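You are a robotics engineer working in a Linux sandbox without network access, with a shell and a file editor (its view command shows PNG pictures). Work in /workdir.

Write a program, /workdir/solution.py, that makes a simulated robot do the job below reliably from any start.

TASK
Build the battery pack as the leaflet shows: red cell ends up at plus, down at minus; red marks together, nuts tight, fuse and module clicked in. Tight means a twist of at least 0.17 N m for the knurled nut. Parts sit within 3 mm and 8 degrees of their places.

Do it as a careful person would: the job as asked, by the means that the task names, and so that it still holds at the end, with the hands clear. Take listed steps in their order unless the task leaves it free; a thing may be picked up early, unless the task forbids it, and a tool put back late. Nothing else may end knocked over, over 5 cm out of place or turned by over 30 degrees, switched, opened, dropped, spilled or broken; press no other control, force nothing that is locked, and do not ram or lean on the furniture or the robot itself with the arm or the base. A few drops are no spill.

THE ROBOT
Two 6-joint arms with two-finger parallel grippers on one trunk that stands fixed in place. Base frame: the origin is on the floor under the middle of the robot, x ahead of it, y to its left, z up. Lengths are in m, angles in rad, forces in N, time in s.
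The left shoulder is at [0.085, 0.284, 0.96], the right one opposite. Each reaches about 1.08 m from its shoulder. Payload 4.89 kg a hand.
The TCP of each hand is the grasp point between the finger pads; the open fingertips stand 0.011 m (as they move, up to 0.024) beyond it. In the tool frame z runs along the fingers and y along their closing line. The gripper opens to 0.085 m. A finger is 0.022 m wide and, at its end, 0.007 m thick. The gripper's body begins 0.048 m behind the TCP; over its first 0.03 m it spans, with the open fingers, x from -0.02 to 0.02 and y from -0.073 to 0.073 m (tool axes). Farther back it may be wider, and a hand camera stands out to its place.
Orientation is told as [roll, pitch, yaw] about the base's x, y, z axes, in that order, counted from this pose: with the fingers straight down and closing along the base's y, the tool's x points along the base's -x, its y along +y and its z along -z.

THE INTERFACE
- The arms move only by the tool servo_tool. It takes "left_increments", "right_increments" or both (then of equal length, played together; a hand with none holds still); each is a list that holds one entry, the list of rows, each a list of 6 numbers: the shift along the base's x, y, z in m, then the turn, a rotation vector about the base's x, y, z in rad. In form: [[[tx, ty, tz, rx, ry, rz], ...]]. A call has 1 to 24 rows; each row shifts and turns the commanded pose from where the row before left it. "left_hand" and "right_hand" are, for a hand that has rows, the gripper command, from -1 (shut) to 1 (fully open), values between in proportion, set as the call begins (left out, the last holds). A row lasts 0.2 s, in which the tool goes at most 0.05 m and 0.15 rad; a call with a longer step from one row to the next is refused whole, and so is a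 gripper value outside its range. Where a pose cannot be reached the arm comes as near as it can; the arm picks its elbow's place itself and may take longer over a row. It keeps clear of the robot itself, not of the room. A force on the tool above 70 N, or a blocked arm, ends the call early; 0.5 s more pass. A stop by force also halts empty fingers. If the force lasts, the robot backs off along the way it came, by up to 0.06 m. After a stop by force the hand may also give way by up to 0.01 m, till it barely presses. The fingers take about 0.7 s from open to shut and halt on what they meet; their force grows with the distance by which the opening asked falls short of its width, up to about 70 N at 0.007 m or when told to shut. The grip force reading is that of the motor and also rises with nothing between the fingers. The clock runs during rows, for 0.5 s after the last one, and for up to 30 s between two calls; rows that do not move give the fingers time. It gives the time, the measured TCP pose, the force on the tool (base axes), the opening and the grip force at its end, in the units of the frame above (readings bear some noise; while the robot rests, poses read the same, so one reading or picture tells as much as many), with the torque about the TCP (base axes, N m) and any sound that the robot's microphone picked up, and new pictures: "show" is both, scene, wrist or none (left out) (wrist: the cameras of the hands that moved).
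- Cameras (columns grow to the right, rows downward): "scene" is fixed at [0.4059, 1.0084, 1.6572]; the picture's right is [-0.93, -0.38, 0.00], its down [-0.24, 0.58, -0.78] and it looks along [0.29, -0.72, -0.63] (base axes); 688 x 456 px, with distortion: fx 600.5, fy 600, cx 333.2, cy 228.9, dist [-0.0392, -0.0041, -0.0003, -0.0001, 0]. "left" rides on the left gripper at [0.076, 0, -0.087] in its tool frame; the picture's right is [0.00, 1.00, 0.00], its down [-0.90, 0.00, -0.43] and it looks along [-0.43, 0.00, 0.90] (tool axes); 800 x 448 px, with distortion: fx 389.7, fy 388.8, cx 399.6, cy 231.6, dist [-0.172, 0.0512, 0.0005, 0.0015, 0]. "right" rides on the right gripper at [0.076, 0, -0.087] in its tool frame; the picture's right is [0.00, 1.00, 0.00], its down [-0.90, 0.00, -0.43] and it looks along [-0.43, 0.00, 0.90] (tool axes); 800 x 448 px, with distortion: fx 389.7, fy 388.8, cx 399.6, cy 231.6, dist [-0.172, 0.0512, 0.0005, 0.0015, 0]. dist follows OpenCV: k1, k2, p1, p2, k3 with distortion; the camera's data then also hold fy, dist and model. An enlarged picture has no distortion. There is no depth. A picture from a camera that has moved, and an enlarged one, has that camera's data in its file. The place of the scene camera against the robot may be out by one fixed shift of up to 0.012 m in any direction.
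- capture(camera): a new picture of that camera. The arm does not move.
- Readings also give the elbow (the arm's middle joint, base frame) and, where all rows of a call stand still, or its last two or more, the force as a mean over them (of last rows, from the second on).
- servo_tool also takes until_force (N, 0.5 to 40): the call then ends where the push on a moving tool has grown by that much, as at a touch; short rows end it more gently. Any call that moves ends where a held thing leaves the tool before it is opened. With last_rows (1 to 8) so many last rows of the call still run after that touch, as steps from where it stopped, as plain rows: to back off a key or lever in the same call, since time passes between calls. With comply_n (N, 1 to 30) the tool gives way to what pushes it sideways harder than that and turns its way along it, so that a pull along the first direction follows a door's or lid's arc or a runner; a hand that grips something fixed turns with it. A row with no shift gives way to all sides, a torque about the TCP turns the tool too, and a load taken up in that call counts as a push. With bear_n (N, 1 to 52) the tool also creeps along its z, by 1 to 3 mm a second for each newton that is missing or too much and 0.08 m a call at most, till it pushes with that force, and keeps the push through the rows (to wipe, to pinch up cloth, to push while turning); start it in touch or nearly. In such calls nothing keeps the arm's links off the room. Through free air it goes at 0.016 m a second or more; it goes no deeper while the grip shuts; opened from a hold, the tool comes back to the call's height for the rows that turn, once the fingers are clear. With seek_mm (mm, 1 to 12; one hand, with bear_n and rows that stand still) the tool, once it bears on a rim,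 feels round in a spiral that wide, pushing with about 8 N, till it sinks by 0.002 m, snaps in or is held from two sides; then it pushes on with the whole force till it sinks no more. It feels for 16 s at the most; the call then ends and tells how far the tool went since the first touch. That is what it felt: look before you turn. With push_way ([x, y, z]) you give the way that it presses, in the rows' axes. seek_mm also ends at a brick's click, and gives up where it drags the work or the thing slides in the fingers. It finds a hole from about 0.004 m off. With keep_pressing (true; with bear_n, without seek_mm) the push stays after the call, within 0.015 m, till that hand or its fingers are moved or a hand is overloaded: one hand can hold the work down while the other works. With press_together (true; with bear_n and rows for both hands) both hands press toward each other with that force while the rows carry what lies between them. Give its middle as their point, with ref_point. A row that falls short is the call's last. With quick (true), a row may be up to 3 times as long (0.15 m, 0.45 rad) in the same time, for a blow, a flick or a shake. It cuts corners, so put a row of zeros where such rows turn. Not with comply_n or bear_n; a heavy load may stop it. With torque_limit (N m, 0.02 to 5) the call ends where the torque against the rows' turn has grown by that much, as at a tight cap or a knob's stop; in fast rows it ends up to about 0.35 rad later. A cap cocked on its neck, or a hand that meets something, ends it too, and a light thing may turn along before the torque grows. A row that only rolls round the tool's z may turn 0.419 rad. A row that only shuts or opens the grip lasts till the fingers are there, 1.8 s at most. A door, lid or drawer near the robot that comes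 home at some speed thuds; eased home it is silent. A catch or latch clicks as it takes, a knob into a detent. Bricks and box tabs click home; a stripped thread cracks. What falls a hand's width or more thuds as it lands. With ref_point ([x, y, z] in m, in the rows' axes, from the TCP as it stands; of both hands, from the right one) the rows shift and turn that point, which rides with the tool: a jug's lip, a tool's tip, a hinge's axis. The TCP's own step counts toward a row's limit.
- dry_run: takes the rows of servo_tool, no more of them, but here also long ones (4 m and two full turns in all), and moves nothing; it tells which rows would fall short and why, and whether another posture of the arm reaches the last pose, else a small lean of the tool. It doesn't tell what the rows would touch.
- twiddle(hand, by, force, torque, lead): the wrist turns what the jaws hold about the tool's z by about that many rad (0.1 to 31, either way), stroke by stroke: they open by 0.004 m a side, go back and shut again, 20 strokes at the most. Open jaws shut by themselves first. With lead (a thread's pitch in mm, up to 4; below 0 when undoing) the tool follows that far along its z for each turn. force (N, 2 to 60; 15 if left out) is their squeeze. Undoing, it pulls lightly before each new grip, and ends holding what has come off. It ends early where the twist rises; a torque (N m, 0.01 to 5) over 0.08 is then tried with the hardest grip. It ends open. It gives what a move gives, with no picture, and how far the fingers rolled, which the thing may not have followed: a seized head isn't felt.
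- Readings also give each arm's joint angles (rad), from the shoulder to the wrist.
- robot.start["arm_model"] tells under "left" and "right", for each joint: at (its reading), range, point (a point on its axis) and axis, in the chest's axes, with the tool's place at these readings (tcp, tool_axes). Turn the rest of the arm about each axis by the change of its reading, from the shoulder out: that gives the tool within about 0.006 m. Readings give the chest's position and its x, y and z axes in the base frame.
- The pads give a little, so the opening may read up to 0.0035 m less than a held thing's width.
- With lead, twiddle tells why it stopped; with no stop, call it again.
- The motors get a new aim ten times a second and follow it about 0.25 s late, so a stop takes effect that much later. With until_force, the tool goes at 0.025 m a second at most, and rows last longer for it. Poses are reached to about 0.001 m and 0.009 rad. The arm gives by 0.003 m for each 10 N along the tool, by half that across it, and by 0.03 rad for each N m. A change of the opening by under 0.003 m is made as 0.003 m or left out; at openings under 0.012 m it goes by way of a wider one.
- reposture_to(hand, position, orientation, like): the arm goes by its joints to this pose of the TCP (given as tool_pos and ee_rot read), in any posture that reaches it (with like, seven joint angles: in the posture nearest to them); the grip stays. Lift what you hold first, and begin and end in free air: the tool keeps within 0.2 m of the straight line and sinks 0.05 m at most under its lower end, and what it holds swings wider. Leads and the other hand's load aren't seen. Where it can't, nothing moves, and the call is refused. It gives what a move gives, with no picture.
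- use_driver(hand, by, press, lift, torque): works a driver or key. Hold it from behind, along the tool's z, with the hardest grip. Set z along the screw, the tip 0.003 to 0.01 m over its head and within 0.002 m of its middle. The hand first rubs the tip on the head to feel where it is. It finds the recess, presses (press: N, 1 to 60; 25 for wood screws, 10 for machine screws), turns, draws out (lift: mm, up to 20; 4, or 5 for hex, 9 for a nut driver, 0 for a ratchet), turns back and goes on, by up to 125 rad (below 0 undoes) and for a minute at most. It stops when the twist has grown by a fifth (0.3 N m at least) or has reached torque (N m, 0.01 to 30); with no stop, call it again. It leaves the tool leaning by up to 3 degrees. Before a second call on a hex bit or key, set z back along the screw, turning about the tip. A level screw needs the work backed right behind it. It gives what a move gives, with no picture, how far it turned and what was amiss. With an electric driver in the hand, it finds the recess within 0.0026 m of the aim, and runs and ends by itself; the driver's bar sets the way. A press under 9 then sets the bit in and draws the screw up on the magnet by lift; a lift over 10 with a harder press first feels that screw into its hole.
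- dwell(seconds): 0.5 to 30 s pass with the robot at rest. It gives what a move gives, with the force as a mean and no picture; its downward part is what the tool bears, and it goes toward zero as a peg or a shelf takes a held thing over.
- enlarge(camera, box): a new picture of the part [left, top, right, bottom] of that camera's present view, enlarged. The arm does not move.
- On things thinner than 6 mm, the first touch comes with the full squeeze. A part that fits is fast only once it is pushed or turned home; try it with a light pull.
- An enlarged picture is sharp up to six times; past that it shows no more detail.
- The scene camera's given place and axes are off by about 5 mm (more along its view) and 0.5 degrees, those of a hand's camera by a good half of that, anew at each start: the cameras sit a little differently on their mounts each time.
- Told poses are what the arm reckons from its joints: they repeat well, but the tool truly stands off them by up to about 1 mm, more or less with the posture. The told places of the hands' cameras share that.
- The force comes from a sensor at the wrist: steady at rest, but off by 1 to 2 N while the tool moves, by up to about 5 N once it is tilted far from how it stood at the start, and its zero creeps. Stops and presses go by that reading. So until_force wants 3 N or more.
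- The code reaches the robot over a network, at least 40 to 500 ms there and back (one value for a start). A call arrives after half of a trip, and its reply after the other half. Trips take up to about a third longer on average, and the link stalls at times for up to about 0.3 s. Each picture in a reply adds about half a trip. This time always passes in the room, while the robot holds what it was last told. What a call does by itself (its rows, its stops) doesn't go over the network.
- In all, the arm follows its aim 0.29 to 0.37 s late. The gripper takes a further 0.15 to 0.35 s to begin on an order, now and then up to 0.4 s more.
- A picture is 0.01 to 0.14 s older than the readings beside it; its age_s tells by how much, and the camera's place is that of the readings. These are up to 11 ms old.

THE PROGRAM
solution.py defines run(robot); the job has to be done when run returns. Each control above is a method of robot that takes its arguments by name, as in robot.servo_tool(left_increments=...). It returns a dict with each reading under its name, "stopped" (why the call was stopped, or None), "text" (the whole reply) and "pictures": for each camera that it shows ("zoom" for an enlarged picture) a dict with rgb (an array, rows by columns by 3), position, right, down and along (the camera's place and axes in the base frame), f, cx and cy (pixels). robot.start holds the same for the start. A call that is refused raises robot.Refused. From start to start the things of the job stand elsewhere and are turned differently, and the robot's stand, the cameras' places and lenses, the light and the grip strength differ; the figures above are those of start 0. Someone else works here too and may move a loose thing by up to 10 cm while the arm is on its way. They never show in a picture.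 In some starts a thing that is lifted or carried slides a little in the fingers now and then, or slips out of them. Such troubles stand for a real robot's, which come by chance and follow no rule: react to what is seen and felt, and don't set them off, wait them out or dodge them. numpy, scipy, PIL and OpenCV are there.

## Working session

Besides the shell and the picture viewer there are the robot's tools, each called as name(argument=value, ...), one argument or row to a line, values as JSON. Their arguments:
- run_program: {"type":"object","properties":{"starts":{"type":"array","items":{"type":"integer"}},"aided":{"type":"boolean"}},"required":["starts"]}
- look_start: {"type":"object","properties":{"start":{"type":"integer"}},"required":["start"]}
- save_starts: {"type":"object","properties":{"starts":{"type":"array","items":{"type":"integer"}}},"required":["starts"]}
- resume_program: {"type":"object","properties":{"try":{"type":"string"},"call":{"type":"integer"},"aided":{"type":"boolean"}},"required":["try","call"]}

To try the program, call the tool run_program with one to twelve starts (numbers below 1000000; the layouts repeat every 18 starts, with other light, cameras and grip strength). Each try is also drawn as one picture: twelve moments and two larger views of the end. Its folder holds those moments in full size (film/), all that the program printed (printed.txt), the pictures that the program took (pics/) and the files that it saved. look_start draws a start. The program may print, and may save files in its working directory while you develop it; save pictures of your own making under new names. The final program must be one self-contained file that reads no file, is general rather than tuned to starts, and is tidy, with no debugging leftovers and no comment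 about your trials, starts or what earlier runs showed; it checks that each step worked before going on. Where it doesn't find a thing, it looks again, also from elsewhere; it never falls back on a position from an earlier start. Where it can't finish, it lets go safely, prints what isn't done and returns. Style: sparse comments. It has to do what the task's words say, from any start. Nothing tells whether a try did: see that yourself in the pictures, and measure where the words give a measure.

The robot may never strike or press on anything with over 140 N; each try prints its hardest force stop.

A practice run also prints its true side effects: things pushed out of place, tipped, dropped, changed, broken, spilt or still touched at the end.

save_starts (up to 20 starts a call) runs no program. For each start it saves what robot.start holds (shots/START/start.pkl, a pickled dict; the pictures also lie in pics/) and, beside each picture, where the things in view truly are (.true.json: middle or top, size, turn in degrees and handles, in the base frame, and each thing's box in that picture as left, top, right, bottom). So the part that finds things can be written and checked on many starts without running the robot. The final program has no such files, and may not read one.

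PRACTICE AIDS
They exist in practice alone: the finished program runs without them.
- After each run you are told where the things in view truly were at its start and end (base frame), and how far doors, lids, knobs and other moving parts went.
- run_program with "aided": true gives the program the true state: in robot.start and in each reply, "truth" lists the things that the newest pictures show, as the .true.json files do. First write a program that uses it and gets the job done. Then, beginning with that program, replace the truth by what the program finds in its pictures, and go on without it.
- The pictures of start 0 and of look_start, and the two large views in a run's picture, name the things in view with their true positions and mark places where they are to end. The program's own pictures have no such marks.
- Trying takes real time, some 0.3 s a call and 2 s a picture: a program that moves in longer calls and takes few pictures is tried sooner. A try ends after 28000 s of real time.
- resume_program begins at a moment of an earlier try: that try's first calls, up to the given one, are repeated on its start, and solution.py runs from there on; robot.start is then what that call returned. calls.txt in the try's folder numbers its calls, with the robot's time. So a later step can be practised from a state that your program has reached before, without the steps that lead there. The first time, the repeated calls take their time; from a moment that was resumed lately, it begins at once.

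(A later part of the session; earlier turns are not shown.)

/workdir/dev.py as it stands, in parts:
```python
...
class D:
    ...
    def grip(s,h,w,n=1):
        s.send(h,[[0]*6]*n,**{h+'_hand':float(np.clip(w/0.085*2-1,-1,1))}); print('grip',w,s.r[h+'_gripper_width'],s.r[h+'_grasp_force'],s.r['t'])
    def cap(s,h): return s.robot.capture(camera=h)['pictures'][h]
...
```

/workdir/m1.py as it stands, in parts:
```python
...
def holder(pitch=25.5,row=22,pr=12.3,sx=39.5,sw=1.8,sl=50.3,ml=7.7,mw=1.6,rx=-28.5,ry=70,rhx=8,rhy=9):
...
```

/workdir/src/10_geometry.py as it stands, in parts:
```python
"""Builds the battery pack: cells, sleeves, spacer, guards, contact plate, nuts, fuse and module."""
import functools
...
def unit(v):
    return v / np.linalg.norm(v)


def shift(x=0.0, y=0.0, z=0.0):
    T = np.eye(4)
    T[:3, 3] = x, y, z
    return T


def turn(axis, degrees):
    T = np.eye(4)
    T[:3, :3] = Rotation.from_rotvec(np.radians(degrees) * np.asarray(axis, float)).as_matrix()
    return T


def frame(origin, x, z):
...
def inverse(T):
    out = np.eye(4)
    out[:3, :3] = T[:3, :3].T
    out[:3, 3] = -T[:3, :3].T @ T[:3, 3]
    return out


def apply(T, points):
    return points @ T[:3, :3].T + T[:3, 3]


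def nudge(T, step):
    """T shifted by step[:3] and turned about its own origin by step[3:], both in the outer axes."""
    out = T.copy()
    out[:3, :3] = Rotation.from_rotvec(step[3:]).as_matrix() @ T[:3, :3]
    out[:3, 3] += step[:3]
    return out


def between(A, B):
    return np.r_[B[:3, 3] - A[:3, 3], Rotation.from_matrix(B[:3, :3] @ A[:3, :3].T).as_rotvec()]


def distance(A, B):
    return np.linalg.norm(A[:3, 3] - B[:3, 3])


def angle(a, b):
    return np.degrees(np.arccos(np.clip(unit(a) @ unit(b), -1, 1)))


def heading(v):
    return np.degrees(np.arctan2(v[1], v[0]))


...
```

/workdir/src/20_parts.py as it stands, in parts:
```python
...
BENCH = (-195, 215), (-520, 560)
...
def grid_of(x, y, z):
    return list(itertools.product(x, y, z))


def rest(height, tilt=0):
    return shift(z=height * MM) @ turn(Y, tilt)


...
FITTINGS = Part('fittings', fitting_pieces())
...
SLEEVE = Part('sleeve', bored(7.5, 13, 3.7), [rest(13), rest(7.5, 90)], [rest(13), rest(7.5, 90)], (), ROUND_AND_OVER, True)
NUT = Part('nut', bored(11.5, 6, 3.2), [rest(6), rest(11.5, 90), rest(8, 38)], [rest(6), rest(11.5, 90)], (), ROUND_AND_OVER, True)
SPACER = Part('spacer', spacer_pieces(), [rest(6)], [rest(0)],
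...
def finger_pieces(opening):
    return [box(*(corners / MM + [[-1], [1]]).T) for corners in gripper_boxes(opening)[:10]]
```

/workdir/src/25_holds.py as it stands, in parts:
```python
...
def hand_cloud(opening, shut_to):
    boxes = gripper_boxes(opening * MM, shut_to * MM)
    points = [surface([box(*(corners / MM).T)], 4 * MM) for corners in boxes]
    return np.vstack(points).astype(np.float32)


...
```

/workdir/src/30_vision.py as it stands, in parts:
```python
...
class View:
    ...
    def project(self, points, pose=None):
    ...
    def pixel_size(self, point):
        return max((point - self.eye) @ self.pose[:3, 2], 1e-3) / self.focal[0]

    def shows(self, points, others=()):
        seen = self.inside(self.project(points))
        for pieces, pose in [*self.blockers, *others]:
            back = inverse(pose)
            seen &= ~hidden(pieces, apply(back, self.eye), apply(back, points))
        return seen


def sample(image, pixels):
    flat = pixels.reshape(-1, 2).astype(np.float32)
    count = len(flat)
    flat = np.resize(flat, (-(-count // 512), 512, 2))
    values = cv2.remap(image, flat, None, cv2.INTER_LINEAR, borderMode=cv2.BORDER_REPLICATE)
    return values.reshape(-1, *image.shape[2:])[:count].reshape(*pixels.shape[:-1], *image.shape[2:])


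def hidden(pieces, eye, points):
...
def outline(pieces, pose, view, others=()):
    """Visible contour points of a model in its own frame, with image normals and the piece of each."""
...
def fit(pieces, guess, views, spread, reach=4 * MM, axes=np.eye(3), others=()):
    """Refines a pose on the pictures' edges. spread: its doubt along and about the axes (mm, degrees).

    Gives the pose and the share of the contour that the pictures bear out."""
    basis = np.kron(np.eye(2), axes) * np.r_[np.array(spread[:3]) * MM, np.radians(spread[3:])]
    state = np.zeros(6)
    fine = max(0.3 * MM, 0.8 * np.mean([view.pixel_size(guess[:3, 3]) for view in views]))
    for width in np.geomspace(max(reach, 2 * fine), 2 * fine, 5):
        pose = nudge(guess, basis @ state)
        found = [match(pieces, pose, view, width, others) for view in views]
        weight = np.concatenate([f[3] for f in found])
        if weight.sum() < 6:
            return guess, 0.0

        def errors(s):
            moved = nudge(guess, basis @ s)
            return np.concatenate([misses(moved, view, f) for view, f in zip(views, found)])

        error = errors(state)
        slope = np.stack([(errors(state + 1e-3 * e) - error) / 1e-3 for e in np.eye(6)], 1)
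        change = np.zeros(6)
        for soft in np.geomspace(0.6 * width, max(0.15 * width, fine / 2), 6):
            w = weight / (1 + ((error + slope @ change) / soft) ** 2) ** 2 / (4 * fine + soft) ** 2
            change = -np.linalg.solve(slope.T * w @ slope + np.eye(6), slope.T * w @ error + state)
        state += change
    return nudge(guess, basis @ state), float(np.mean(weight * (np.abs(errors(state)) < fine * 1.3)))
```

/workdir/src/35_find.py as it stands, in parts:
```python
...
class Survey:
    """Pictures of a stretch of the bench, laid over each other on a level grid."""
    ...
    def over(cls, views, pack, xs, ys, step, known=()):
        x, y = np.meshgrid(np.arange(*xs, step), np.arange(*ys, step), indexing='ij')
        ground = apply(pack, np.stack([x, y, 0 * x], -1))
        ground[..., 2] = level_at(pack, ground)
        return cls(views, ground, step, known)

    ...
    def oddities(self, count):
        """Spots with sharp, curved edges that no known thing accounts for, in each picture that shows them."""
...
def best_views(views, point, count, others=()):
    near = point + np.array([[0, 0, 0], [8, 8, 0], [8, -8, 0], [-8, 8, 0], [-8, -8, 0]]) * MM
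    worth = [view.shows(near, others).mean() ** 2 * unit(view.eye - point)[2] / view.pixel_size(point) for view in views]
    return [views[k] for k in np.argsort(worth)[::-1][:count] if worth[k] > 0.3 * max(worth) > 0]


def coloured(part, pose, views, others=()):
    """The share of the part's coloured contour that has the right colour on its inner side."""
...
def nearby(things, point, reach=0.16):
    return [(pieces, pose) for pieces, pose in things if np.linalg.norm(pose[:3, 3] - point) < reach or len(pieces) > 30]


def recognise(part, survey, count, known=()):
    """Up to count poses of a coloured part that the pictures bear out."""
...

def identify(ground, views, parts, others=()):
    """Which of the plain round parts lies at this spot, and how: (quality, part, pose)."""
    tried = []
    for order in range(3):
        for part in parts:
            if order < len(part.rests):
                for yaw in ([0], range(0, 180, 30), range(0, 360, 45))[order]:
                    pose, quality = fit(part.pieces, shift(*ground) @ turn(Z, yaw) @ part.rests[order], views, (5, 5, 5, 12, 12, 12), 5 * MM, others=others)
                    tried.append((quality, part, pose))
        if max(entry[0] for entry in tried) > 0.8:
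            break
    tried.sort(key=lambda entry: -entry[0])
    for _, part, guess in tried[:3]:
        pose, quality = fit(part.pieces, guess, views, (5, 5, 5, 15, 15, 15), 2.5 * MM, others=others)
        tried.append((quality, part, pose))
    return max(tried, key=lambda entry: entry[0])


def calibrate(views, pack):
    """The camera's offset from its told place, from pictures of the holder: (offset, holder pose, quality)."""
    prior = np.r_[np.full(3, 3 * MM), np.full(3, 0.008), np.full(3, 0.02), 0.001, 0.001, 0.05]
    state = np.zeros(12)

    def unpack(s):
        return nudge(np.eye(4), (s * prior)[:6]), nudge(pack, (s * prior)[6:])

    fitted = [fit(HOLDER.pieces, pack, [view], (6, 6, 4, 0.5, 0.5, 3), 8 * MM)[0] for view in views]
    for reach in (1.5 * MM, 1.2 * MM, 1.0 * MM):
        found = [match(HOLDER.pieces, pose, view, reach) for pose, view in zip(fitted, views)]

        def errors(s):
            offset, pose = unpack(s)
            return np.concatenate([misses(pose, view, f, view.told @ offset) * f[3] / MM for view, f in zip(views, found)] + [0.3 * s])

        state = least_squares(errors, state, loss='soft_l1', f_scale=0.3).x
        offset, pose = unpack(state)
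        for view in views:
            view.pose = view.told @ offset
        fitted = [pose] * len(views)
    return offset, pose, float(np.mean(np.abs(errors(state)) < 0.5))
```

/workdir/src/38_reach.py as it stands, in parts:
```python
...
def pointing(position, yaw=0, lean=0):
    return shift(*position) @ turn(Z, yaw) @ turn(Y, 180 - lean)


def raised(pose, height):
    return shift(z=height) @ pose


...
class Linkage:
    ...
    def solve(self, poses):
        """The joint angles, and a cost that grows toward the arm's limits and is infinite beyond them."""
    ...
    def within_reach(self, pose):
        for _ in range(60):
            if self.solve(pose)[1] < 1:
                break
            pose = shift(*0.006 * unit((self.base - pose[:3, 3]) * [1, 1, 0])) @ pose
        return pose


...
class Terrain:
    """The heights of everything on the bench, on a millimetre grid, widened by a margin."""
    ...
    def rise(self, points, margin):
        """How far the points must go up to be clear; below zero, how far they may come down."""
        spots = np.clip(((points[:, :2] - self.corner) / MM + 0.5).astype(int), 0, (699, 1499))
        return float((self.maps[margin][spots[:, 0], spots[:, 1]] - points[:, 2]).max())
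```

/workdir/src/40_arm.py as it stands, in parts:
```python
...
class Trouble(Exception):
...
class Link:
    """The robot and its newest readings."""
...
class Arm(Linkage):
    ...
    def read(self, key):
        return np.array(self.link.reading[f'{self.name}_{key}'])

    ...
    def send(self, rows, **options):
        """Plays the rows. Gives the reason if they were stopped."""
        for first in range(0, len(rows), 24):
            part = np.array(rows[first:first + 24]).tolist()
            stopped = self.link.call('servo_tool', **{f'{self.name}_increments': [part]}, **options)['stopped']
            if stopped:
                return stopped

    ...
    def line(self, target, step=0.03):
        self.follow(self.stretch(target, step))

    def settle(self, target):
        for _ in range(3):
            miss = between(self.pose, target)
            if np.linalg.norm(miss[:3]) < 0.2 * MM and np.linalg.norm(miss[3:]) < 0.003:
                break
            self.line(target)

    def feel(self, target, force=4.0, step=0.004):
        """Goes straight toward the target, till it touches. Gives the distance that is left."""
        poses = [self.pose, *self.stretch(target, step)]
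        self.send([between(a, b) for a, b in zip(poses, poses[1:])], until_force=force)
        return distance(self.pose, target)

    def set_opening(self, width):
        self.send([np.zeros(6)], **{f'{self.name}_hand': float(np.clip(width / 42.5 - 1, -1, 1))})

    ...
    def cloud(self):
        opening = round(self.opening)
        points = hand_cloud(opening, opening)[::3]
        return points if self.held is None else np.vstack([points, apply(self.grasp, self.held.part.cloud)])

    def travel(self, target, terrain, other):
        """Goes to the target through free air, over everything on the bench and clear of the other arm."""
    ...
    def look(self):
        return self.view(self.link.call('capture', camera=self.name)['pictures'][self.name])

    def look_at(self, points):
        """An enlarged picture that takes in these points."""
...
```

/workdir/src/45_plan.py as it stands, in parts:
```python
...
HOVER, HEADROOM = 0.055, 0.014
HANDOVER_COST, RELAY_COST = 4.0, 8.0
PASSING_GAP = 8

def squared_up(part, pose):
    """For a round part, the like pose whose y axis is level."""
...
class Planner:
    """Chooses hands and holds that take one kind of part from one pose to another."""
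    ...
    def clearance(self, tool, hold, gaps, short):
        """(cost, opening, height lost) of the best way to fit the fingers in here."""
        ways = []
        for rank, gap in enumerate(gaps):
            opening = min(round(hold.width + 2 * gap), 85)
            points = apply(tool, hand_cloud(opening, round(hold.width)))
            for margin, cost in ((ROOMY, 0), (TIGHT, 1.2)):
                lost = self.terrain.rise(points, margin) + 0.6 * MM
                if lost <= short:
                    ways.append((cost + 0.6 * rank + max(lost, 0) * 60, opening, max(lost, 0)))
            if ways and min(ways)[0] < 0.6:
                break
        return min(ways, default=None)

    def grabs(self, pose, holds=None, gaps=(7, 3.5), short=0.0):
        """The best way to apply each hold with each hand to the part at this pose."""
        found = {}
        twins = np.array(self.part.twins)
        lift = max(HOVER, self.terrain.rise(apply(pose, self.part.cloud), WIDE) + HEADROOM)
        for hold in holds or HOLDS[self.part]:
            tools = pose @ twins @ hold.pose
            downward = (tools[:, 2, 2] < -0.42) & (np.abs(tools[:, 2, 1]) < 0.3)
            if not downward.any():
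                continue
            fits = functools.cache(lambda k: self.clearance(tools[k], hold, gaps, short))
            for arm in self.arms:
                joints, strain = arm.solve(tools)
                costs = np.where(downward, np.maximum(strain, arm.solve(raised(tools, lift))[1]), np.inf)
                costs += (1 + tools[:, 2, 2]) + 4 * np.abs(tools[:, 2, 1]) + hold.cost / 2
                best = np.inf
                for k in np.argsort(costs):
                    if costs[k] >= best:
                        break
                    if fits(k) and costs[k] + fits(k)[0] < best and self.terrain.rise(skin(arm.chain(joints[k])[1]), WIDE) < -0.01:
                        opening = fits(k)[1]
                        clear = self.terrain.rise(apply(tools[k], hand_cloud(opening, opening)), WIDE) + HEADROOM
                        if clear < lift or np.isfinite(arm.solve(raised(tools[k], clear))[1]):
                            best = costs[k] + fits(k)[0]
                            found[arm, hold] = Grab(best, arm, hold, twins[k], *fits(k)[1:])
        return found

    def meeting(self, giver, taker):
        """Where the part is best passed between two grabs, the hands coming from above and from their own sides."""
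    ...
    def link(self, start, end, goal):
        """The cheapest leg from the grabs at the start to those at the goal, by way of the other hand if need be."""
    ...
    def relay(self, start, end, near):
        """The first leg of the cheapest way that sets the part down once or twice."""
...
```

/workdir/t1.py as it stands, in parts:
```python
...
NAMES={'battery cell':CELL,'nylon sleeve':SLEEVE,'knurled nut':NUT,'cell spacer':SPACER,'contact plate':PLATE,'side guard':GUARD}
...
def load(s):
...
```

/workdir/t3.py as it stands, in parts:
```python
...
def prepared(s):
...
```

```bash
cd /workdir; python3 - <<'E'
s=open('src/35_find.py').read()
a=s.index('def identify'); b=s.index('def calibrate')
s=s[:a]+'''def edge_field(view):
    """For each pixel the cosine and sine of twice its edge's direction; zero where there is no edge."""
    if 'edges' not in view.maps:
        du, dv = (cv2.Sobel(view.smooth, -1, *order) / 8 for order in ((1, 0), (0, 1)))
        uu, uv, vv = ((a * b).mean(2) for a, b in ((du, du), (du, dv), (dv, dv)))
        total = uu + vv
        view.maps['edges'] = np.dstack([uu - vv, 2 * uv]) / (0.5 * total + cv2.blur(total, (7, 7)) + 8)[..., None]
    return view.maps['edges']


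def scan(pieces, guess, views, offsets, others=()):
    """The offset of the guess at which its contours lie best on the pictures' edges: (score, pose)."""
    scores, count = np.zeros(len(offsets)), 20
    for view in views:
        points, normals, _ = outline(pieces, guess, view, others)
        if len(points):
            moves = view.project(guess[:3, 3] + offsets) - view.project(guess[:3, 3])
            field = sample(edge_field(view), view.project(apply(guess, points)) + moves[:, None])
            scores += field[..., 0] @ (normals[:, 0] ** 2 - normals[:, 1] ** 2) + field[..., 1] @ (2 * normals[:, 0] * normals[:, 1])
            count += len(points)
    return scores.max() / count, shift(*offsets[scores.argmax()]) @ guess


def identify(ground, views, parts, others=()):
    """Which of the plain round parts lies at this spot, and how: (quality, part, pose)."""
    tried = []
    for part in parts:
        for lie in part.rests:
            tilt = angle(lie[:3, 2], Z)
            yaws = range(0, 1 if tilt < 1 else 180 if tilt > 89 else 360, 15 if tilt > 89 else 30)
            across = np.arange(-1, 1.01, 0.125) * max(10 * MM, 1.1 * lie[2, 3] if tilt < 89 else part.radius)
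            offsets = np.array(grid_of(across, across, np.array((-2, 1, 4) if tilt > 89 else (0, 2) if tilt < 1 else (-7, -3, 1, 5)) * MM))
            scanned = [scan(part.pieces, shift(*ground) @ turn(Z, yaw) @ lie, views, offsets, others) for yaw in yaws]
            for _, guess in sorted(scanned, key=lambda entry: -entry[0])[:2]:
                pose, quality = fit(part.pieces, guess, views, (3, 3, 3, 10, 10, 10), 2.5 * MM, others=others)
                tried.append((np.sqrt(quality * max(scan(part.pieces, pose, views, np.zeros((1, 3)), others)[0], 0)), part, pose))
    tried.sort(key=lambda entry: -entry[0])
    DEBUG[:] = tried
    return tried[0]


DEBUG = []


'''+s[b:]
open('src/35_find.py','w').write(s)
s=open('src/20_parts.py').read()
s=s.replace("rest(11.5, 90), rest(8, 38)]","rest(11.5, 90), rest(10, 22), rest(10, 42)]")
open('src/20_parts.py','w').write(s)
E
cat > t7.py <<'E'
from t3 import *
import lab
for s in map(int,sys.argv[1:]):
    o=prepared(s); pack=o['pack']; t=time.time()
    known=o['known']+[(FITTINGS.pieces,pack)]
    S=Survey.over(o['views'],pack,np.array(BENCH[0])*MM,np.array(BENCH[1])*MM,2*MM,known)
    tr=[t for t in o['truth'] if NAMES.get(t['name']) in (NUT,SLEEVE)]
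    for w,g in S.oddities(5):
        others=nearby(known,g); t=time.time()
        q,part,pose=identify(g,best_views(o['views'],g+Z*.01,3,others),(NUT,SLEEVE),others)
        x=min(tr,key=lambda x:np.linalg.norm(x['centre']-g))
        rival=[(round(a,2),b.name,round(angle(c[:3,2],Z))) for a,b,c in lab.DEBUG if b is not part or 20<angle(c[:3,2],pose[:3,2])<160][0]
        print(f'{s} {w:.2f} q {q:.2f}',part.name,round(angle(pose[:3,2],Z)),'|',x['name'][-6:],x['tilt'],((pose[:3,3]-x['centre'])*1000).round(0),'rival',*rival,round(time.time()-t,1))
E
python3 t7.py 0 2 3 5 6 8 12 13 16 17 | grep -v cal
```

```text
0 2.52 q 0.68 sleeve 0 | sleeve 0 [-1. -1.  2.] rival 0.38 nut 23 1.2
0 2.52 q 0.68 sleeve 0 | sleeve 0 [-0. -1. -1.] rival 0.44 nut 92 0.9
0 2.22 q 0.80 nut 2 | ed nut 0 [-1. -0. -0.] rival 0.7 nut 22 0.7
0 2.09 q 0.42 nut 23 | ed nut 43 [-0. -2. -4.] rival 0.35 nut 88 0.7
0 1.37 q 0.43 nut 90 | sleeve 0 [-67. -20.  -3.] rival 0.33 sleeve 89 0.6
2 2.34 q 0.83 nut 1 | ed nut 0 [ 1. -1. -0.] rival 0.51 nut 41 1.2
2 2.33 q 0.72 sleeve 1 | sleeve 0 [ 0. -1.  1.] rival 0.42 nut 91 0.8
2 2.26 q 0.66 sleeve 1 | sleeve 0 [ 1. -2.  1.] rival 0.33 nut 25 0.7
2 2.18 q 0.88 nut 2 | ed nut 0 [ 1. -2. -0.] rival 0.59 nut 41 0.6
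2 1.45 q 0.49 sleeve 89 | sleeve 0 [  80. -184.   -6.] rival 0.29 sleeve 89 0.7
3 2.41 q 0.70 sleeve 0 | sleeve 0 [-0.  1. -1.] rival 0.35 sleeve 91 0.8
3 2.35 q 0.82 nut 1 | ed nut 0 [ 0.  0. -2.] rival 0.69 nut 20 0.8
3 2.32 q 0.72 sleeve 0 | sleeve 0 [ 0.  1. -0.] rival 0.4 nut 92 0.7
3 1.98 q 0.55 nut 91 | ed nut 90 [ 0.  1. -2.] rival 0.43 sleeve 90 0.7
3 1.75 q 0.62 nut 91 | sleeve 0 [ -17. -132.   -8.] rival 0.4 sleeve 91 0.6
5 2.23 q 0.65 nut 1 | ed nut 0 [1. 0. 0.] rival 0.59 nut 22 0.9
5 2.16 q 0.53 sleeve 0 | sleeve 0 [2. 1. 2.] rival 0.43 nut 24 0.8
5 2.16 q 0.64 sleeve 1 | sleeve 0 [2. 1. 2.] rival 0.39 sleeve 89 0.7
5 1.98 q 0.63 nut 44 | ed nut 43 [2. 1. 0.] rival 0.49 nut 22 0.7
5 1.23 q 0.35 nut 91 | ed nut 43 [ -1. 165.  -1.] rival 0.31 sleeve 90 0.7
6 2.39 q 0.72 sleeve 1 | sleeve 0 [0. 0. 0.] rival 0.41 sleeve 90 0.9
6 2.25 q 0.66 sleeve 1 | sleeve 0 [1. 1. 1.] rival 0.37 sleeve 89 0.7
6 2.19 q 0.76 nut 2 | ed nut 0 [ 0. -0. -0.] rival 0.54 nut 40 0.7
6 1.86 q 0.80 nut 20 | ed nut 18 [ 0.  0. -0.] rival 0.57 nut 41 0.8
6 1.41 q 0.47 nut 88 | ed nut 18 [-167.   90.   -6.] rival 0.32 sleeve 90 1.1
8 2.38 q 0.71 sleeve 1 | sleeve 0 [ 1. -1.  0.] rival 0.37 nut 41 1.1
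8 2.24 q 0.74 nut 1 | ed nut 0 [ 1. -1.  1.] rival 0.6 nut 21 1.2
8 2.21 q 0.74 nut 1 | ed nut 0 [ 1. -1.  0.] rival 0.69 nut 21 1.1
8 1.82 q 0.67 sleeve 89 | sleeve 90 [ 1. -0.  2.] rival 0.38 nut 90 0.7
8 1.61 q 0.67 sleeve 89 | sleeve 90 [ 1. -0.  2.] rival 0.38 nut 89 0.7
12 2.20 q 0.64 sleeve 0 | sleeve 0 [1. 1. 0.] rival 0.37 nut 22 0.8
12 2.20 q 0.67 sleeve 0 | sleeve 0 [1. 1. 1.] rival 0.45 nut 91 0.9
12 2.15 q 0.83 nut 1 | ed nut 180 [ 0.  0. -1.] rival 0.72 nut 22 0.9
12 2.06 q 0.79 nut 2 | ed nut 0 [ 1.  0. -0.] rival 0.54 nut 42 1.1
12 1.23 q 0.44 sleeve 90 | ed nut 180 [-156.   35.    5.] rival 0.37 nut 91 0.6
13 2.40 q 0.54 sleeve 0 | sleeve 0 [-3.  0. -1.] rival 0.38 nut 22 1.2
13 2.04 q 0.81 nut 1 | ed nut 0 [-3. -0. -1.] rival 0.73 nut 21 1.1
13 2.02 q 0.81 nut 2 | ed nut 0 [-3. -0. -1.] rival 0.59 nut 42 1.1
13 1.94 q 0.84 sleeve 90 | sleeve 90 [-3. -0. -0.] rival 0.49 nut 90 1.0
13 1.36 q 0.29 nut 90 | sleeve 0 [  16. -291.   -5.] rival 0.24 nut 45 1.1
16 2.36 q 0.62 sleeve 1 | sleeve 0 [-1.  1.  0.] rival 0.4 nut 91 1.1
16 2.24 q 0.63 sleeve 1 | sleeve 0 [-1.  1. -0.] rival 0.37 nut 42 1.3
16 2.19 q 0.68 nut 2 | ed nut 0 [-0.  1. -0.] rival 0.59 nut 22 0.9
16 1.81 q 0.68 nut 24 | ed nut 34 [-0.  1.  0.] rival 0.56 nut 41 0.9
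16 1.66 q 0.52 sleeve 90 | ed nut 34 [-132.   15.    1.] rival 0.41 nut 43 0.9
17 2.44 q 0.72 sleeve 0 | sleeve 0 [ 1. -1.  1.] rival 0.46 nut 91 1.0
17 2.39 q 0.60 sleeve 2 | sleeve 0 [ 1. -2.  1.] rival 0.37 nut 43 1.1
17 2.30 q 0.80 nut 1 | ed nut 0 [ 1. -1.  0.] rival 0.65 nut 22 0.8
17 1.98 q 0.46 nut 90 | ed nut 90 [ 2. -1. -0.] rival 0.41 nut 43 0.8
17 1.27 q 0.51 sleeve 90 | ed nut 0 [-30. 194.  -9.] rival 0.38 nut 89 0.5
```

```bash
cd /workdir; python3 - <<'E'
s=open('src/35_find.py').read()
s=s.replace('''    tried.sort(key=lambda entry: -entry[0])
    DEBUG[:] = tried
    return tried[0]


DEBUG = []
''','''    return max(tried, key=lambda entry: entry[0])
''')
s=s.replace('''def edge_field(view):
    """For each pixel the cosine and sine of twice its edge's direction; zero where there is no edge."""
    if 'edges' not in view.maps:
        du, dv = (cv2.Sobel(view.smooth, -1, *order) / 8 for order in ((1, 0), (0, 1)))
        uu, uv, vv = ((a * b).mean(2) for a, b in ((du, du), (du, dv), (dv, dv)))
        total = uu + vv
        view.maps['edges'] = np.dstack([uu - vv, 2 * uv]) / (0.5 * total + cv2.blur(total, (7, 7)) + 8)[..., None]
    return view.maps['edges']
''','''def edge_field(view, point):
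    """For each pixel the cosine and sine of twice its edge's direction; zero where there is no edge."""
    width = max(round(0.7 * MM / view.pixel_size(point)), 1)
    if width not in view.maps:
        picture = cv2.GaussianBlur(view.smooth, (0, 0), 0.8 * np.sqrt(width ** 2 - 0.99))
        du, dv = (cv2.Sobel(picture, -1, *order) * width / 8 for order in ((1, 0), (0, 1)))
        uu, uv, vv = ((a * b).mean(2) for a, b in ((du, du), (du, dv), (dv, dv)))
        usual = cv2.blur(uu + vv, (6 * width + 1,) * 2)
        view.maps[width] = np.dstack([uu - vv, 2 * uv]) / (0.5 * (uu + vv) + usual + 8)[..., None]
    return view.maps[width]
''')
s=s.replace("sample(edge_field(view), view","sample(edge_field(view, guess[:3, 3]), view")
s=s.replace("np.full(3, 0.02), 0.001, 0.001, 0.05]","np.full(3, 0.02), 0.0002, 0.0002, 0.05]")
open('src/35_find.py','w').write(s)
s=open('src/30_vision.py').read()
s=s.replace("fine = max(0.3 * MM, 0.8","fine = max((0.3 if len(views) == 1 else 0.5) * MM, 0.8")
open('src/30_vision.py','w').write(s)
s=open('src/45_plan.py').read()
s=s.replace('''                        opening = fits(k)[1]
                        clear = self.terrain.rise(apply(tools[k], hand_cloud(opening, opening)), WIDE) + HEADROOM
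''','''                        clear = self.terrain.rise(apply(tools[k], hand_cloud(OPEN, round(hold.width))), WIDE) + HEADROOM
''').replace("2 * gap), 85)","2 * gap), OPEN)").replace("PASSING_GAP = 8","OPEN, PASSING_GAP = 85, 8")
open('src/45_plan.py','w').write(s)
E
cat > src/50_bench.py <<'E'


# ---------------------------------------------------------------- the bench: what lies where

PACK_GUESS = shift(0.82, 0, 0.778)
KIT = {PLATE: 1, SPACER: 1, GUARD: 2, CELL: 8, FUSE: 1, MODULE: 1, SLEEVE: 2, NUT: 2}


class Thing:
    def __init__(self, part, pose):
        self.part, self.pose = part, squared_up(part, pose)


def levelled(pose):
    return frame(pose[:3, 3], pose[:3, 0], Z)


def likeness(part, pose, quality, views, others):
    return np.sqrt(quality * coloured(part, pose, views, others)) if part.probes else quality


class Bench:
    def __init__(self, robot):
        self.link = Link(robot)
        self.arms = [Arm(self.link, name) for name in HANDS]
        self.pack, self.plus_columns = PACK_GUESS, ()
        self.loose, self.built, self.surveyed = [], [], False

    def fixed(self):
        return [(HOLDER.pieces, self.pack), (FITTINGS.pieces, self.pack)] + [(part.pieces, self.pack @ pose) for part, pose in self.built]

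    def things(self, without=None):
        held = [without] + [arm.held for arm in self.arms]
        return self.fixed() + [(thing.part.pieces, thing.pose) for thing in self.loose if thing not in held]

    def terrain(self, without=None):
        return Terrain(self.pack, self.things(without) + [(UNSEEN, self.pack)] * (not self.surveyed))

    def other(self, arm):
        return self.arms[arm is self.arms[0]]

    def park(self, arm):
        spot = pointing((0.45, 0.5 * arm.side, 1.05))
        if distance(arm.pose, spot) > 0.02:
            arm.travel(spot, self.terrain(), self.other(arm))

    def go(self, arm, target):
        self.park(self.other(arm))
        arm.travel(target, self.terrain(), self.other(arm))

    def look_from(self, arm, position, yaw=0, lean=0):
        self.go(arm, arm.within_reach(pointing(position, yaw, lean)))
        return arm.look()

    def find_holder(self):
        views = []
        for x, y in ((0.66, 0.05), (0.66, -0.2), (0.66, 0.3), (0.54, 0.05), (0.76, -0.1), (0.76, 0.2)):
            views.append(self.look_from(self.arms[y < 0], (x, y, 1.05)))
            found = recognise(HOLDER, Survey.over(views, self.pack, (-0.3, 0.3), (-0.5, 0.5), 2 * MM), 1)
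            if found:
                self.pack = levelled(found[0][1])
                return
        raise Trouble('the holder was not found')

    def calibrate(self, arm):
        """Learns from pictures of the holder how the hand's camera sits and where this arm reckons the holder."""
        side, middle = arm.side, self.pack[:3, 3]
        stands = [((-0.05, 0.08 * side, 0.145), 0, 0), ((0, 0, 0.125), 0, 0), ((0, 0.05 * side, 0.145), -90 * side, 0),
                  ((0, 0.02 * side, 0.125), -150 * side, 0), ((-0.08, 0.08 * side, 0.125), -45 * side, 30),
                  ((-0.06, 0.04 * side, 0.125), 150 * side, -35)]
        views = []
        for offset, yaw, lean in stands + [(np.add(offset, (-0.02, 0.01, 0.03)), yaw / 2, lean) for offset, yaw, lean in stands]:
            views.append(self.look_from(arm, middle + offset, yaw, lean))
            if len(views) % len(stands) == 0:
                correction, pose, quality = calibrate(views, self.pack)
                note('calibrated', arm.name, between(np.eye(4), correction) / MM, between(self.pack, pose) / MM, quality)
                if quality > 0.65:
                    break
        else:
            raise Trouble(f'the {arm.name} camera does not make out the holder')
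        arm.correction = correction
        if arm is self.arms[0]:
            self.pack = levelled(pose)
            self.plus_columns = plus_marks(self.pack, views)
        arm.bias = self.pack[:3, 3] - pose[:3, 3]

    def close_ups(self, point, radius, count, without=None):
        """Enlarged pictures of a spot, from different sides."""
        terrain, others = self.terrain(), nearby(self.things(without), point)
        near = point + radius * np.array(grid_of((-0.5, 0.5), (-0.5, 0.5), (-0.2, 0.3)))
        stands = []
        for arm, yaw, lean in itertools.product(self.arms, range(-180, 180, 30), (0, -25, 15)):
            tool = pointing(point, yaw, lean)
            camera = tool @ arm.mount
            tool = shift(*point - camera[:3, 3] - 0.21 * camera[:3, 2]) @ tool
            tool = raised(tool, max(terrain.rise(apply(tool, hand_cloud(OPEN, OPEN)), WIDE) + HEADROOM, 0))
            eye = (tool @ arm.mount)[:3, 3]
            unseen = np.any([hidden(pieces, apply(inverse(pose), eye), apply(inverse(pose), near)) for pieces, pose in others], 0).mean()
            away = distance(arm.pose, tool) + np.linalg.norm(between(arm.pose, tool)[3:]) / 6
            stands.append([arm.solve(tool)[1] + 6 * unseen + away + abs(lean) / 50, arm, tool, unit(eye - point)])
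        views = []
        for _ in range(count):
            cost, arm, tool, way = min(stands, key=lambda stand: stand[0])
            if not np.isfinite(cost):
                break
            self.go(arm, tool)
            views.append(arm.look_at(point + radius * BALL))
            for stand in stands:
                stand[0] += max(40 - angle(way, stand[3]), 0) / 8 + 2 * (stand[1] is not arm)
        return views

    def missing(self, part):
        return KIT[part] - sum(built is part for built, _ in self.built) - sum(thing.part is part for thing in self.loose)

    def survey(self, offset=(0, 0)):
        """Looks over the whole bench and finds the loose parts anew."""
        self.surveyed, views = False, []
        for k, y in enumerate((0.4, 0.22, 0.04, -0.14, -0.32)):
            for x in (-0.02, -0.13)[::(-1) ** k]:
                views.append(self.look_from(self.arms[y < 0], self.pack[:3, 3] + (x + offset[0], y + offset[1], 0.22)))
        self.loose = []
        area = self.pack, np.array(BENCH[0]) * MM, np.array(BENCH[1]) * MM, 2 * MM
        survey = Survey.over(views, *area)
        for part in KIT:
            if part.probes and self.missing(part):
                self.loose += [Thing(part, pose) for _, pose in recognise(part, survey, self.missing(part), self.things())]
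        for oddness, ground in Survey.over(views, *area, self.things()).oddities(10):
            wanted = [part for part in (SLEEVE, NUT) if self.missing(part)]
            if not wanted or any(np.linalg.norm((thing.pose[:3, 3] - ground)[:2]) < 0.017 for thing in self.loose):
                continue
            others = nearby(self.things(), ground)
            quality, part, pose = identify(ground, best_views(views, ground + 0.01 * Z, 3, others), (SLEEVE, NUT), others)
            note('spot', round(oddness, 2), part.name, round(quality, 2), show(pose))
            if quality < 0.58 or abs(pose[2, 2]) < 0.99 or part not in wanted:
                quality, part, pose = identify(ground, self.close_ups(ground + 0.008 * Z, 0.03, 2), wanted, others)
                note('close', part.name, round(quality, 2), show(pose))
            if quality > 0.5:
                self.loose.append(Thing(part, pose))
        self.surveyed = True
        note('survey', [(thing.part.name, show(thing.pose)) for thing in self.loose])

    def confirm(self, thing, view):
        """Measures a thing again. False if it is no longer there."""
        others = nearby(self.things(thing), thing.pose[:3, 3])
        pose, quality = fit(thing.part.pieces, thing.pose, [view], (3, 3, 1, 2, 2, 4), 4 * MM, others=others)
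        worth = likeness(thing.part, pose, quality, [view], others)
        note('confirm', thing.part.name, round(worth, 2), between(thing.pose, pose) / MM)
        if worth > 0.45:
            thing.pose = pose
        return worth > 0.45
E
cat >> src/35_find.py <<'E'


def plus_marks(pack, views):
    """The two columns of pockets whose mark has a cross bar."""
    def bar(y):
        points = apply(pack, np.array([(-5, y, 0), (5, y, 0)]) * MM)
        values = [sample(view.smooth, view.project(points)).mean(1)[view.shows(points, [(HOLDER.pieces, pack)])] for view in views]
        return np.median(np.concatenate(values))

    return sorted(COLUMNS, key=bar)[2:]
E
cat > src/60_job.py <<'E'


# ---------------------------------------------------------------- handling

Seat = namedtuple('Seat', 'label part pose entry short')
SQUEEZE = 8


def seats(plus_columns):
    """The leaflet's steps. entry: how high above its seat a part begins to go in. short: how early it may be let go."""
    def seat(label, part, x, y, z, entry, short, over=np.eye(4)):
        return Seat(label, part, shift(x * MM, y * MM, z * MM) @ over, entry * MM, short * MM)

    cells = [seat(f'cell at x {x}, y {y}', CELL, x, y, 11, 24, 4, np.eye(4) if y in plus_columns else FLIPPED)
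             for y in COLUMNS[::-1] for x in ROWS]
    return (cells + [seat(f'sleeve at y {y}', SLEEVE, 0, y, 13, 60, 40) for y in STUDS] + [seat('spacer', SPACER, 0, 0, 26, 34, 15)]
            + [seat(f'guard at x {x}', GUARD, x, 0, 11, 24, 16) for x in SLOTS] + [seat('contact plate', PLATE, 0, 0, 46, 14, 0)]
            + [seat(f'nut at y {y}', NUT, 0, y, 57, 9, 9) for y in STUDS]
            + [seat('fuse', FUSE, 0, 21, 66, 12, 7), seat('module', MODULE, 0, -19, 66, 12, 7)])


class Job(Bench):
    def choose(self, seat):
        """The loose part that is easiest to bring to this seat, and the first leg of its way."""
        part, options = seat.part, []
        holds = HOLDS[part][:2] if part is NUT else None
        for relaying in (False, True):
            for thing in [thing for thing in self.loose if thing.part is part]:
                planner = Planner(part, self.arms, self.pack, self.terrain(thing))
                start = planner.grabs(thing.pose)
                end = planner.grabs(self.pack @ seat.pose, holds, (3, 2), seat.short) if start else {}
                leg = planner.relay(start, end, thing.pose[:3, 3]) if relaying and end else planner.link(start, end, None)
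                if leg:
                    options.append((leg, thing, planner))
            if options:
                return min(options, key=lambda option: option[0].cost)
        raise Trouble(f'no {part.name} can be brought to its place')

    def lift_for(self, tool, cloud, least, without):
        return max(self.terrain(without).rise(apply(tool, cloud), WIDE) + HEADROOM, least)

    def close_on(self, arm, thing, hold):
        arm.set_opening(hold.width - SQUEEZE)
        note('closed', arm.opening, arm.read('grasp_force'), arm.read('force'))
        if not hold.width - 4.5 < arm.opening < hold.width + 2:
            raise Trouble(f'the fingers missed the {thing.part.name}')
        arm.held, arm.grasp = thing, inverse(arm.pose) @ thing.pose
        arm.grasp = shift(y=(inverse(hold.pose) - arm.grasp)[1, 3]) @ arm.grasp

    def pick(self, thing, grab):
        arm, hold = grab.arm, grab.hold
        thing.pose = thing.pose @ grab.twin
        lift = self.lift_for(thing.pose @ hold.pose, hand_cloud(OPEN, round(hold.width)), HOVER, thing)
        self.go(arm, raised(thing.pose @ hold.pose, lift))
        if not self.confirm(thing, arm.look()):
            raise Trouble(f'the {thing.part.name} is not where it was')
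        tool = nudge(thing.pose @ hold.pose, np.zeros(6))
        arm.set_opening(grab.opening)
        arm.settle(raised(tool, lift))
        left = arm.feel(tool)
        note('down', left / MM, between(arm.pose, tool) / MM, self.link.reading['stopped'])
        if left > 4 * MM:
            raise Trouble(f'the fingers met something on the way to the {thing.part.name}')
        arm.settle(raised(arm.pose, 1.5 * MM) if self.link.reading['stopped'] else tool)
        self.close_on(arm, thing, hold)
        arm.line(raised(arm.pose, self.lift_for(arm.pose, arm.cloud(), 0.02, thing)), 0.02)

    def regard(self, arm, view):
        """Measures how the held part sits in the fingers."""
        part, tool = arm.held.part, arm.pose
        pose, quality = fit(part.pieces, tool @ arm.grasp, [view], (2, 0.7, 2, 1, 4, 1), 3 * MM, tool[:3, :3])
        note('in hand', round(quality, 2), between(arm.grasp, inverse(tool) @ pose) / MM)
        if quality < 0.35:
            raise Trouble(f'the {part.name} is not in the fingers as it was')
        arm.grasp = inverse(tool) @ pose

    def hand_over(self, giver, taker, meeting):
        a, b, thing = giver.arm, taker.arm, giver.arm.held
        terrain = self.terrain()
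        a.travel(meeting.pose @ inverse(a.grasp), terrain, b)
        thing.pose = a.pose @ a.grasp @ meeting.twin
        b.travel(thing.pose @ taker.hold.pose @ shift(z=-0.07), terrain, a)
        others = [(finger_pieces(a.opening * MM), a.pose)]
        thing.pose, quality = fit(thing.part.pieces, thing.pose, [b.look()], (3, 3, 3, 3, 3, 3), 5 * MM, others=others)
        note('handover', round(quality, 2), between(a.pose @ a.grasp @ meeting.twin, thing.pose) / MM)
        if quality < 0.35:
            raise Trouble(f'the {thing.part.name} is not in the fingers as it was')
        tool = thing.pose @ taker.hold.pose
        b.set_opening(taker.hold.width + 2 * PASSING_GAP)
        b.line(tool @ shift(z=-0.025))
        if b.feel(tool) > 3 * MM:
            raise Trouble('the hands met')
        self.close_on(b, thing, taker.hold)
        a.held = None
        a.set_opening(giver.hold.width + 2 * PASSING_GAP)
        a.line(a.pose @ shift(z=-0.09))
        a.set_opening(OPEN)

    def locate_pack(self, arm, view, pack):
        others = [(arm.held.part.pieces, arm.pose @ arm.grasp)] + [(part.pieces, pack @ pose) for part, pose in self.built]
        pose, quality = fit(HOLDER.pieces, pack, [view], (1.5, 1.5, 1, 0.1, 0.1, 0.4), 2.5 * MM, others=others)
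        note('pack', round(quality, 2), between(self.pack, pose) / MM)
        return pose if quality > 0.4 else pack

    def put(self, grab, seat):
        arm, thing = grab.arm, grab.arm.held
        pack = self.pack

        def tool(height):
            return raised(pack @ seat.pose @ grab.twin @ inverse(arm.grasp), height)

        lift = self.lift_for(tool(0), np.vstack([arm.cloud(), hand_cloud(OPEN, round(grab.hold.width))]), HOVER, thing)
        self.go(arm, tool(lift))
        for height in (lift, seat.entry + 6 * MM):
            if height < lift and arm.feel(tool(height)) > 2 * MM:
                raise Trouble(f'the {thing.part.name} met something on its way down')
            view = arm.look()
            self.regard(arm, view)
            pack = self.locate_pack(arm, view, pack)
            arm.settle(tool(height))
        left = arm.feel(tool(grab.short - 1.5 * MM * (not grab.short)), 5, 0.002)
        note('inserted', left / MM, grab.short / MM, between(arm.pose, tool(0)) / MM, arm.read('force'), self.link.reading['stopped'])
        if left > 3 * MM:
            reply = self.link.call('servo_tool', **{f'{arm.name}_increments': [[[0.0] * 6] * 2]}, bear_n=8, seek_mm=3, push_way=[0, 0, -1])
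            note('seek', between(arm.pose, tool(0)) / MM, reply['stopped'], reply['text'][-300:])
        thing.pose, arm.held = arm.pose @ arm.grasp, None
        arm.set_opening(grab.opening)
        arm.line(raised(arm.pose, lift - (arm.pose[2, 3] - tool(0)[2, 3])), 0.02)
        arm.set_opening(OPEN)

    def bring(self, seat):
        leg, thing, planner = self.choose(seat)
        note('plan', seat.label, show(thing.pose), round(leg.cost, 2), [(g.arm.name, g.hold.lean, g.opening, round(g.short / MM, 1)) for g in leg.grabs])
        grabs = leg.grabs
        self.pick(thing, grabs[0])
        for giver, taker in zip(grabs, grabs[1:]):
            if giver.arm is not taker.arm:
                self.hand_over(giver, taker, planner.meeting(giver, taker))
        self.put(grabs[-1], seat)
        self.loose.remove(thing)
        self.built.append((seat.part, seat.pose))

    def prepare(self):
        for arm in self.arms:
            if arm.opening < OPEN - 3:
                arm.set_opening(OPEN)
        self.find_holder()
        for arm in self.arms:
            self.calibrate(arm)
        self.survey()
E
cat > harness.py <<'E'
"""dev only: loads src, gives note/show, checkpoints"""
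import glob, pickle, copyreg, time, sys, os, traceback
import numpy as np
for f in sorted(glob.glob('/workdir/src/[0-9]*.py')): exec(compile(open(f).read(), f, 'exec'))
np.set_printoptions(precision=1,suppress=True,linewidth=250)
STATE={'calls':0,'t':0,'pics':0}
def fmt(x):
    if isinstance(x,(float,np.floating)): return f'{x:.2f}'
    if isinstance(x,(list,tuple)): return '('+' '.join(map(fmt,x))+')'
    return str(x)
def note(*a): print(f"[{STATE['calls']} {STATE['t']:.0f}s]",*map(fmt,a),flush=True)
def show(p): return '%.4f,%.4f,%.4f/%.0f/%.0f'%(*p[:3,3],angle(p[:3,2],Z),heading(p[:3,2] if abs(p[2,2])<.95 else p[:3,0]))
PARTS={p.name:p for p in KIT}
def part_named(n): return PARTS[n]
copyreg.pickle(Part,lambda p:(part_named,(p.name,)))
_call=Link.call
def call(self,control,**kw):
    r=_call(self,control,**kw); STATE['calls']+=1; STATE['t']=r.get('t',STATE['t'])
    extra={k:v for k,v in r.items() if 'sound' in k or 'hear' in k}
    if extra and any(extra.values()): note('SOUND',extra)
    return r
Link.call=call
def checkpoint(job,label=''):
    robot,reading=job.link.robot,job.link.reading; job.link.robot=None; job.link.reading={k:v for k,v in reading.items() if k!='pictures'}
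    pickle.dump((job,dict(STATE)),open(f"ck{STATE['calls']}.pkl",'wb')); job.link.robot,job.link.reading=robot,reading
    note('CHECKPOINT',label)
def restore(robot,path):
    job,st=pickle.load(open(path,'rb')); STATE.update(st); job.link.robot=robot
    if robot: job.link.reading.update(robot.start)
    return job
E
cat > solution.py <<'E'
import sys; sys.path.insert(0,'/workdir')
from harness import *
def run(robot):
    job=Job(robot)
    job.prepare(); checkpoint(job)
    note(job.plus_columns)
    for seat in seats(job.plus_columns)[2:4]+seats(job.plus_columns)[:1]:
        job.bring(seat); checkpoint(job)
E
sed -i 's/^for f in sorted.*$/from harness import */' lab.py
```

```text
(no output)
```

run_program(
  starts=[1],
)

```text
start 1: the program crashed; ended at 291 s after 142 calls; force stops 0; side effects: pack cell7 is still touched; picture: runs/007_start1/film.png
truly, at the start (base frame, m): battery cell middle [0.65, 0.29, 0.785], turned -115.0 degrees; battery cell middle [0.65, 0.235, 0.785], turned -90.0 degrees; battery cell middle [0.65, 0.18, 0.785], turned -65.0 degrees; battery cell middle [0.661, 0.101, 0.785], turned 94.0 degrees; battery cell middle [0.69, 0.318, 0.785], turned 18.0 degrees; battery cell middle [0.742, 0.233, 0.785], turned 113.0 degrees; battery cell middle [0.698, 0.154, 0.785], turned 18.0 degrees; battery cell middle [0.701, 0.052, 0.785], turned -103.0 degrees; nylon sleeve middle [0.718, 0.104, 0.763], turned -92.0 degrees; side guard middle [0.861, -0.195, 0.788], turned -90.0 degrees; nylon sleeve middle [0.613, 0.311, 0.763], turned 61.0 degrees; side guard middle [0.861, -0.325, 0.788], turned -90.0 degrees; cell spacer middle [0.785, -0.26, 0.768], turned -90.0 degrees; contact plate middle [0.668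, -0.26, 0.768], turned -90.0 degrees; knurled nut middle [0.659, 0.051, 0.756], turned -125.0 degrees; knurled nut middle [0.607, 0.226, 0.756], turned 121.0 degrees
truly, at the end (base frame, m): battery cell middle [0.758, -0.043, 0.789], turned -145.0 degrees; battery cell middle [0.65, 0.235, 0.785], turned -90.0 degrees; battery cell middle [0.65, 0.18, 0.785], turned -65.0 degrees; battery cell middle [0.802, -0.043, 0.789], turned 79.0 degrees; battery cell middle [0.69, 0.318, 0.785], turned 18.0 degrees; battery cell middle [0.742, 0.233, 0.785], turned 113.0 degrees; battery cell middle [0.698, 0.154, 0.785], turned 18.0 degrees; battery cell middle [0.801, -0.068, 0.871], turned -152.0 degrees; nylon sleeve middle [0.718, 0.104, 0.763], turned -92.0 degrees; side guard middle [0.861, -0.195, 0.788], turned -90.0 degrees; nylon sleeve middle [0.613, 0.311, 0.763], turned 61.0 degrees; side guard middle [0.861, -0.325, 0.788], turned -90.0 degrees; cell spacer middle [0.785, -0.26, 0.768], turned -90.0 degrees; contact plate middle [0.668, -0.26, 0.768], turned -90.0 degrees; knurled nut middle [0.659, 0.051, 0.756], turned -125.0 degrees; knurled nut middle [0.607, 0.226, 0.756], turned 121.0 degrees
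ECKPOINT 
[52 103s] (39 -13)
[52 103s] plan cell at x 22, y -13 0.6609,0.1022,0.7844/0/0 0.25 ((right 0 35 0.00) (right 0 27 0.00))
[54 117s] confirm cell 0.79 [ 0.4  0.1  0.   1.3  1.3 -0.2]
[59 127s] down 0.95 [-0.6  0.5  0.6 -3.7  1.9 -0.6] None
[63 133s] closed 21.30 63.1 [ 0.2 -0.2  0.1]
[66 137s] in hand 0.62 [ 0.3  0.1  0.3  2.1 -2.7  0. ]
[66 137s] pack 0.78 [-0.1  0.1 -0.  -0.  -0.   0. ]
[71 144s] in hand 0.56 [-0.2 -0.  -0.2  1.  -2.8  0. ]
[71 144s] pack 0.80 [ 0.   0.3 -0.  -0.1 -0.   0.2]
[75 152s] inserted 1.26 0.00 [-0.7  0.2  0.5 -3.1 -3.  -1.4] [-0.5 -0.3  2.4] None
[78 158s] CHECKPOINT 
[78 158s] plan cell at x -22, y -13 0.6497,0.2912,0.7845/0/0 0.21 ((left 0 35 0.00) (left 0 27 0.00))
[81 167s] confirm cell 0.72 [ 0.2 -0.3  0.   1.9  1.9  0.3]
[86 177s] down 0.82 [-0.6 -0.6  0.  -3.1  1.9  2.3] None
[90 183s] closed 21.30 62.6 [-0.3  0.   0.3]
[93 188s] in hand 0.58 [ 0.2  0.1  0.1  2.3 -2.  -0.1]
[93 188s] pack 0.93 [-0.1 -0.   0.2  0.  -0.  -0.3]
[98 195s] in hand 0.52 [  0.2   0.1   0.1   0.1 -13.9   0. ]
[98 195s] pack 0.92 [-0.   0.1  0.4  0.1 -0.  -0.7]
[102 204s] inserted 0.64 0.00 [ 0.1  0.3  0.9  4.7  0.8 -1.7] [-0.9  0.6  2.1] None
[105 209s] CHECKPOINT 
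[105 209s] plan cell at x 22, y -39 0.7011,0.0531,0.7845/0/0 6.26 ((right 0 35 0.00) (left 90 0 0.00) (right 0 27 0.00))
[108 223s] confirm cell 0.82 [ 0.1  0.   0.  -2.8 -4.3  0.6]
[113 233s] down 0.35 [-0.1  0.3 -0.2 -2.8 -4.3  2.2] None
[117 239s] closed 21.30 63.3 [ 0.2  0.4 -0.2]
[121 248s] handover 0.64 [-1.1 -0.2  0.3  5.5  6.3  6.1]
[125 257s] closed 21.30 63.1 [-0.3  1.   0.4]
[132 270s] handover 0.68 [-0.3 -0.5 -1.2 12.  -4.6 -2.7]
[136 278s] closed 21.30 63.2 [ 2.6  1.6 -0.5]
[142 291s] in hand 0.32 [  0.1   0.1   0.1   0.5 -10.1   0. ]
Traceback (most recent call last):
  File "solution.py", line 8, in run
    job.bring(seat); checkpoint(job)
    ~~~~~~~~~^^^^^^
  File "/workdir/src/60_job.py", line 139, in bring
    self.put(grabs[-1], seat)
    ~~~~~~~~^^^^^^^^^^^^^^^^^
  File "/workdir/src/60_job.py", line 118, in put
    self.regard(arm, view)
    ~~~~~~~~~~~^^^^^^^^^^^
  File "/workdir/src/60_job.py", line 74, in regard
    raise Trouble(f'the {part.name} is not in the fingers as it was')
harness.Trouble: the cell is not in the fingers as it was
```

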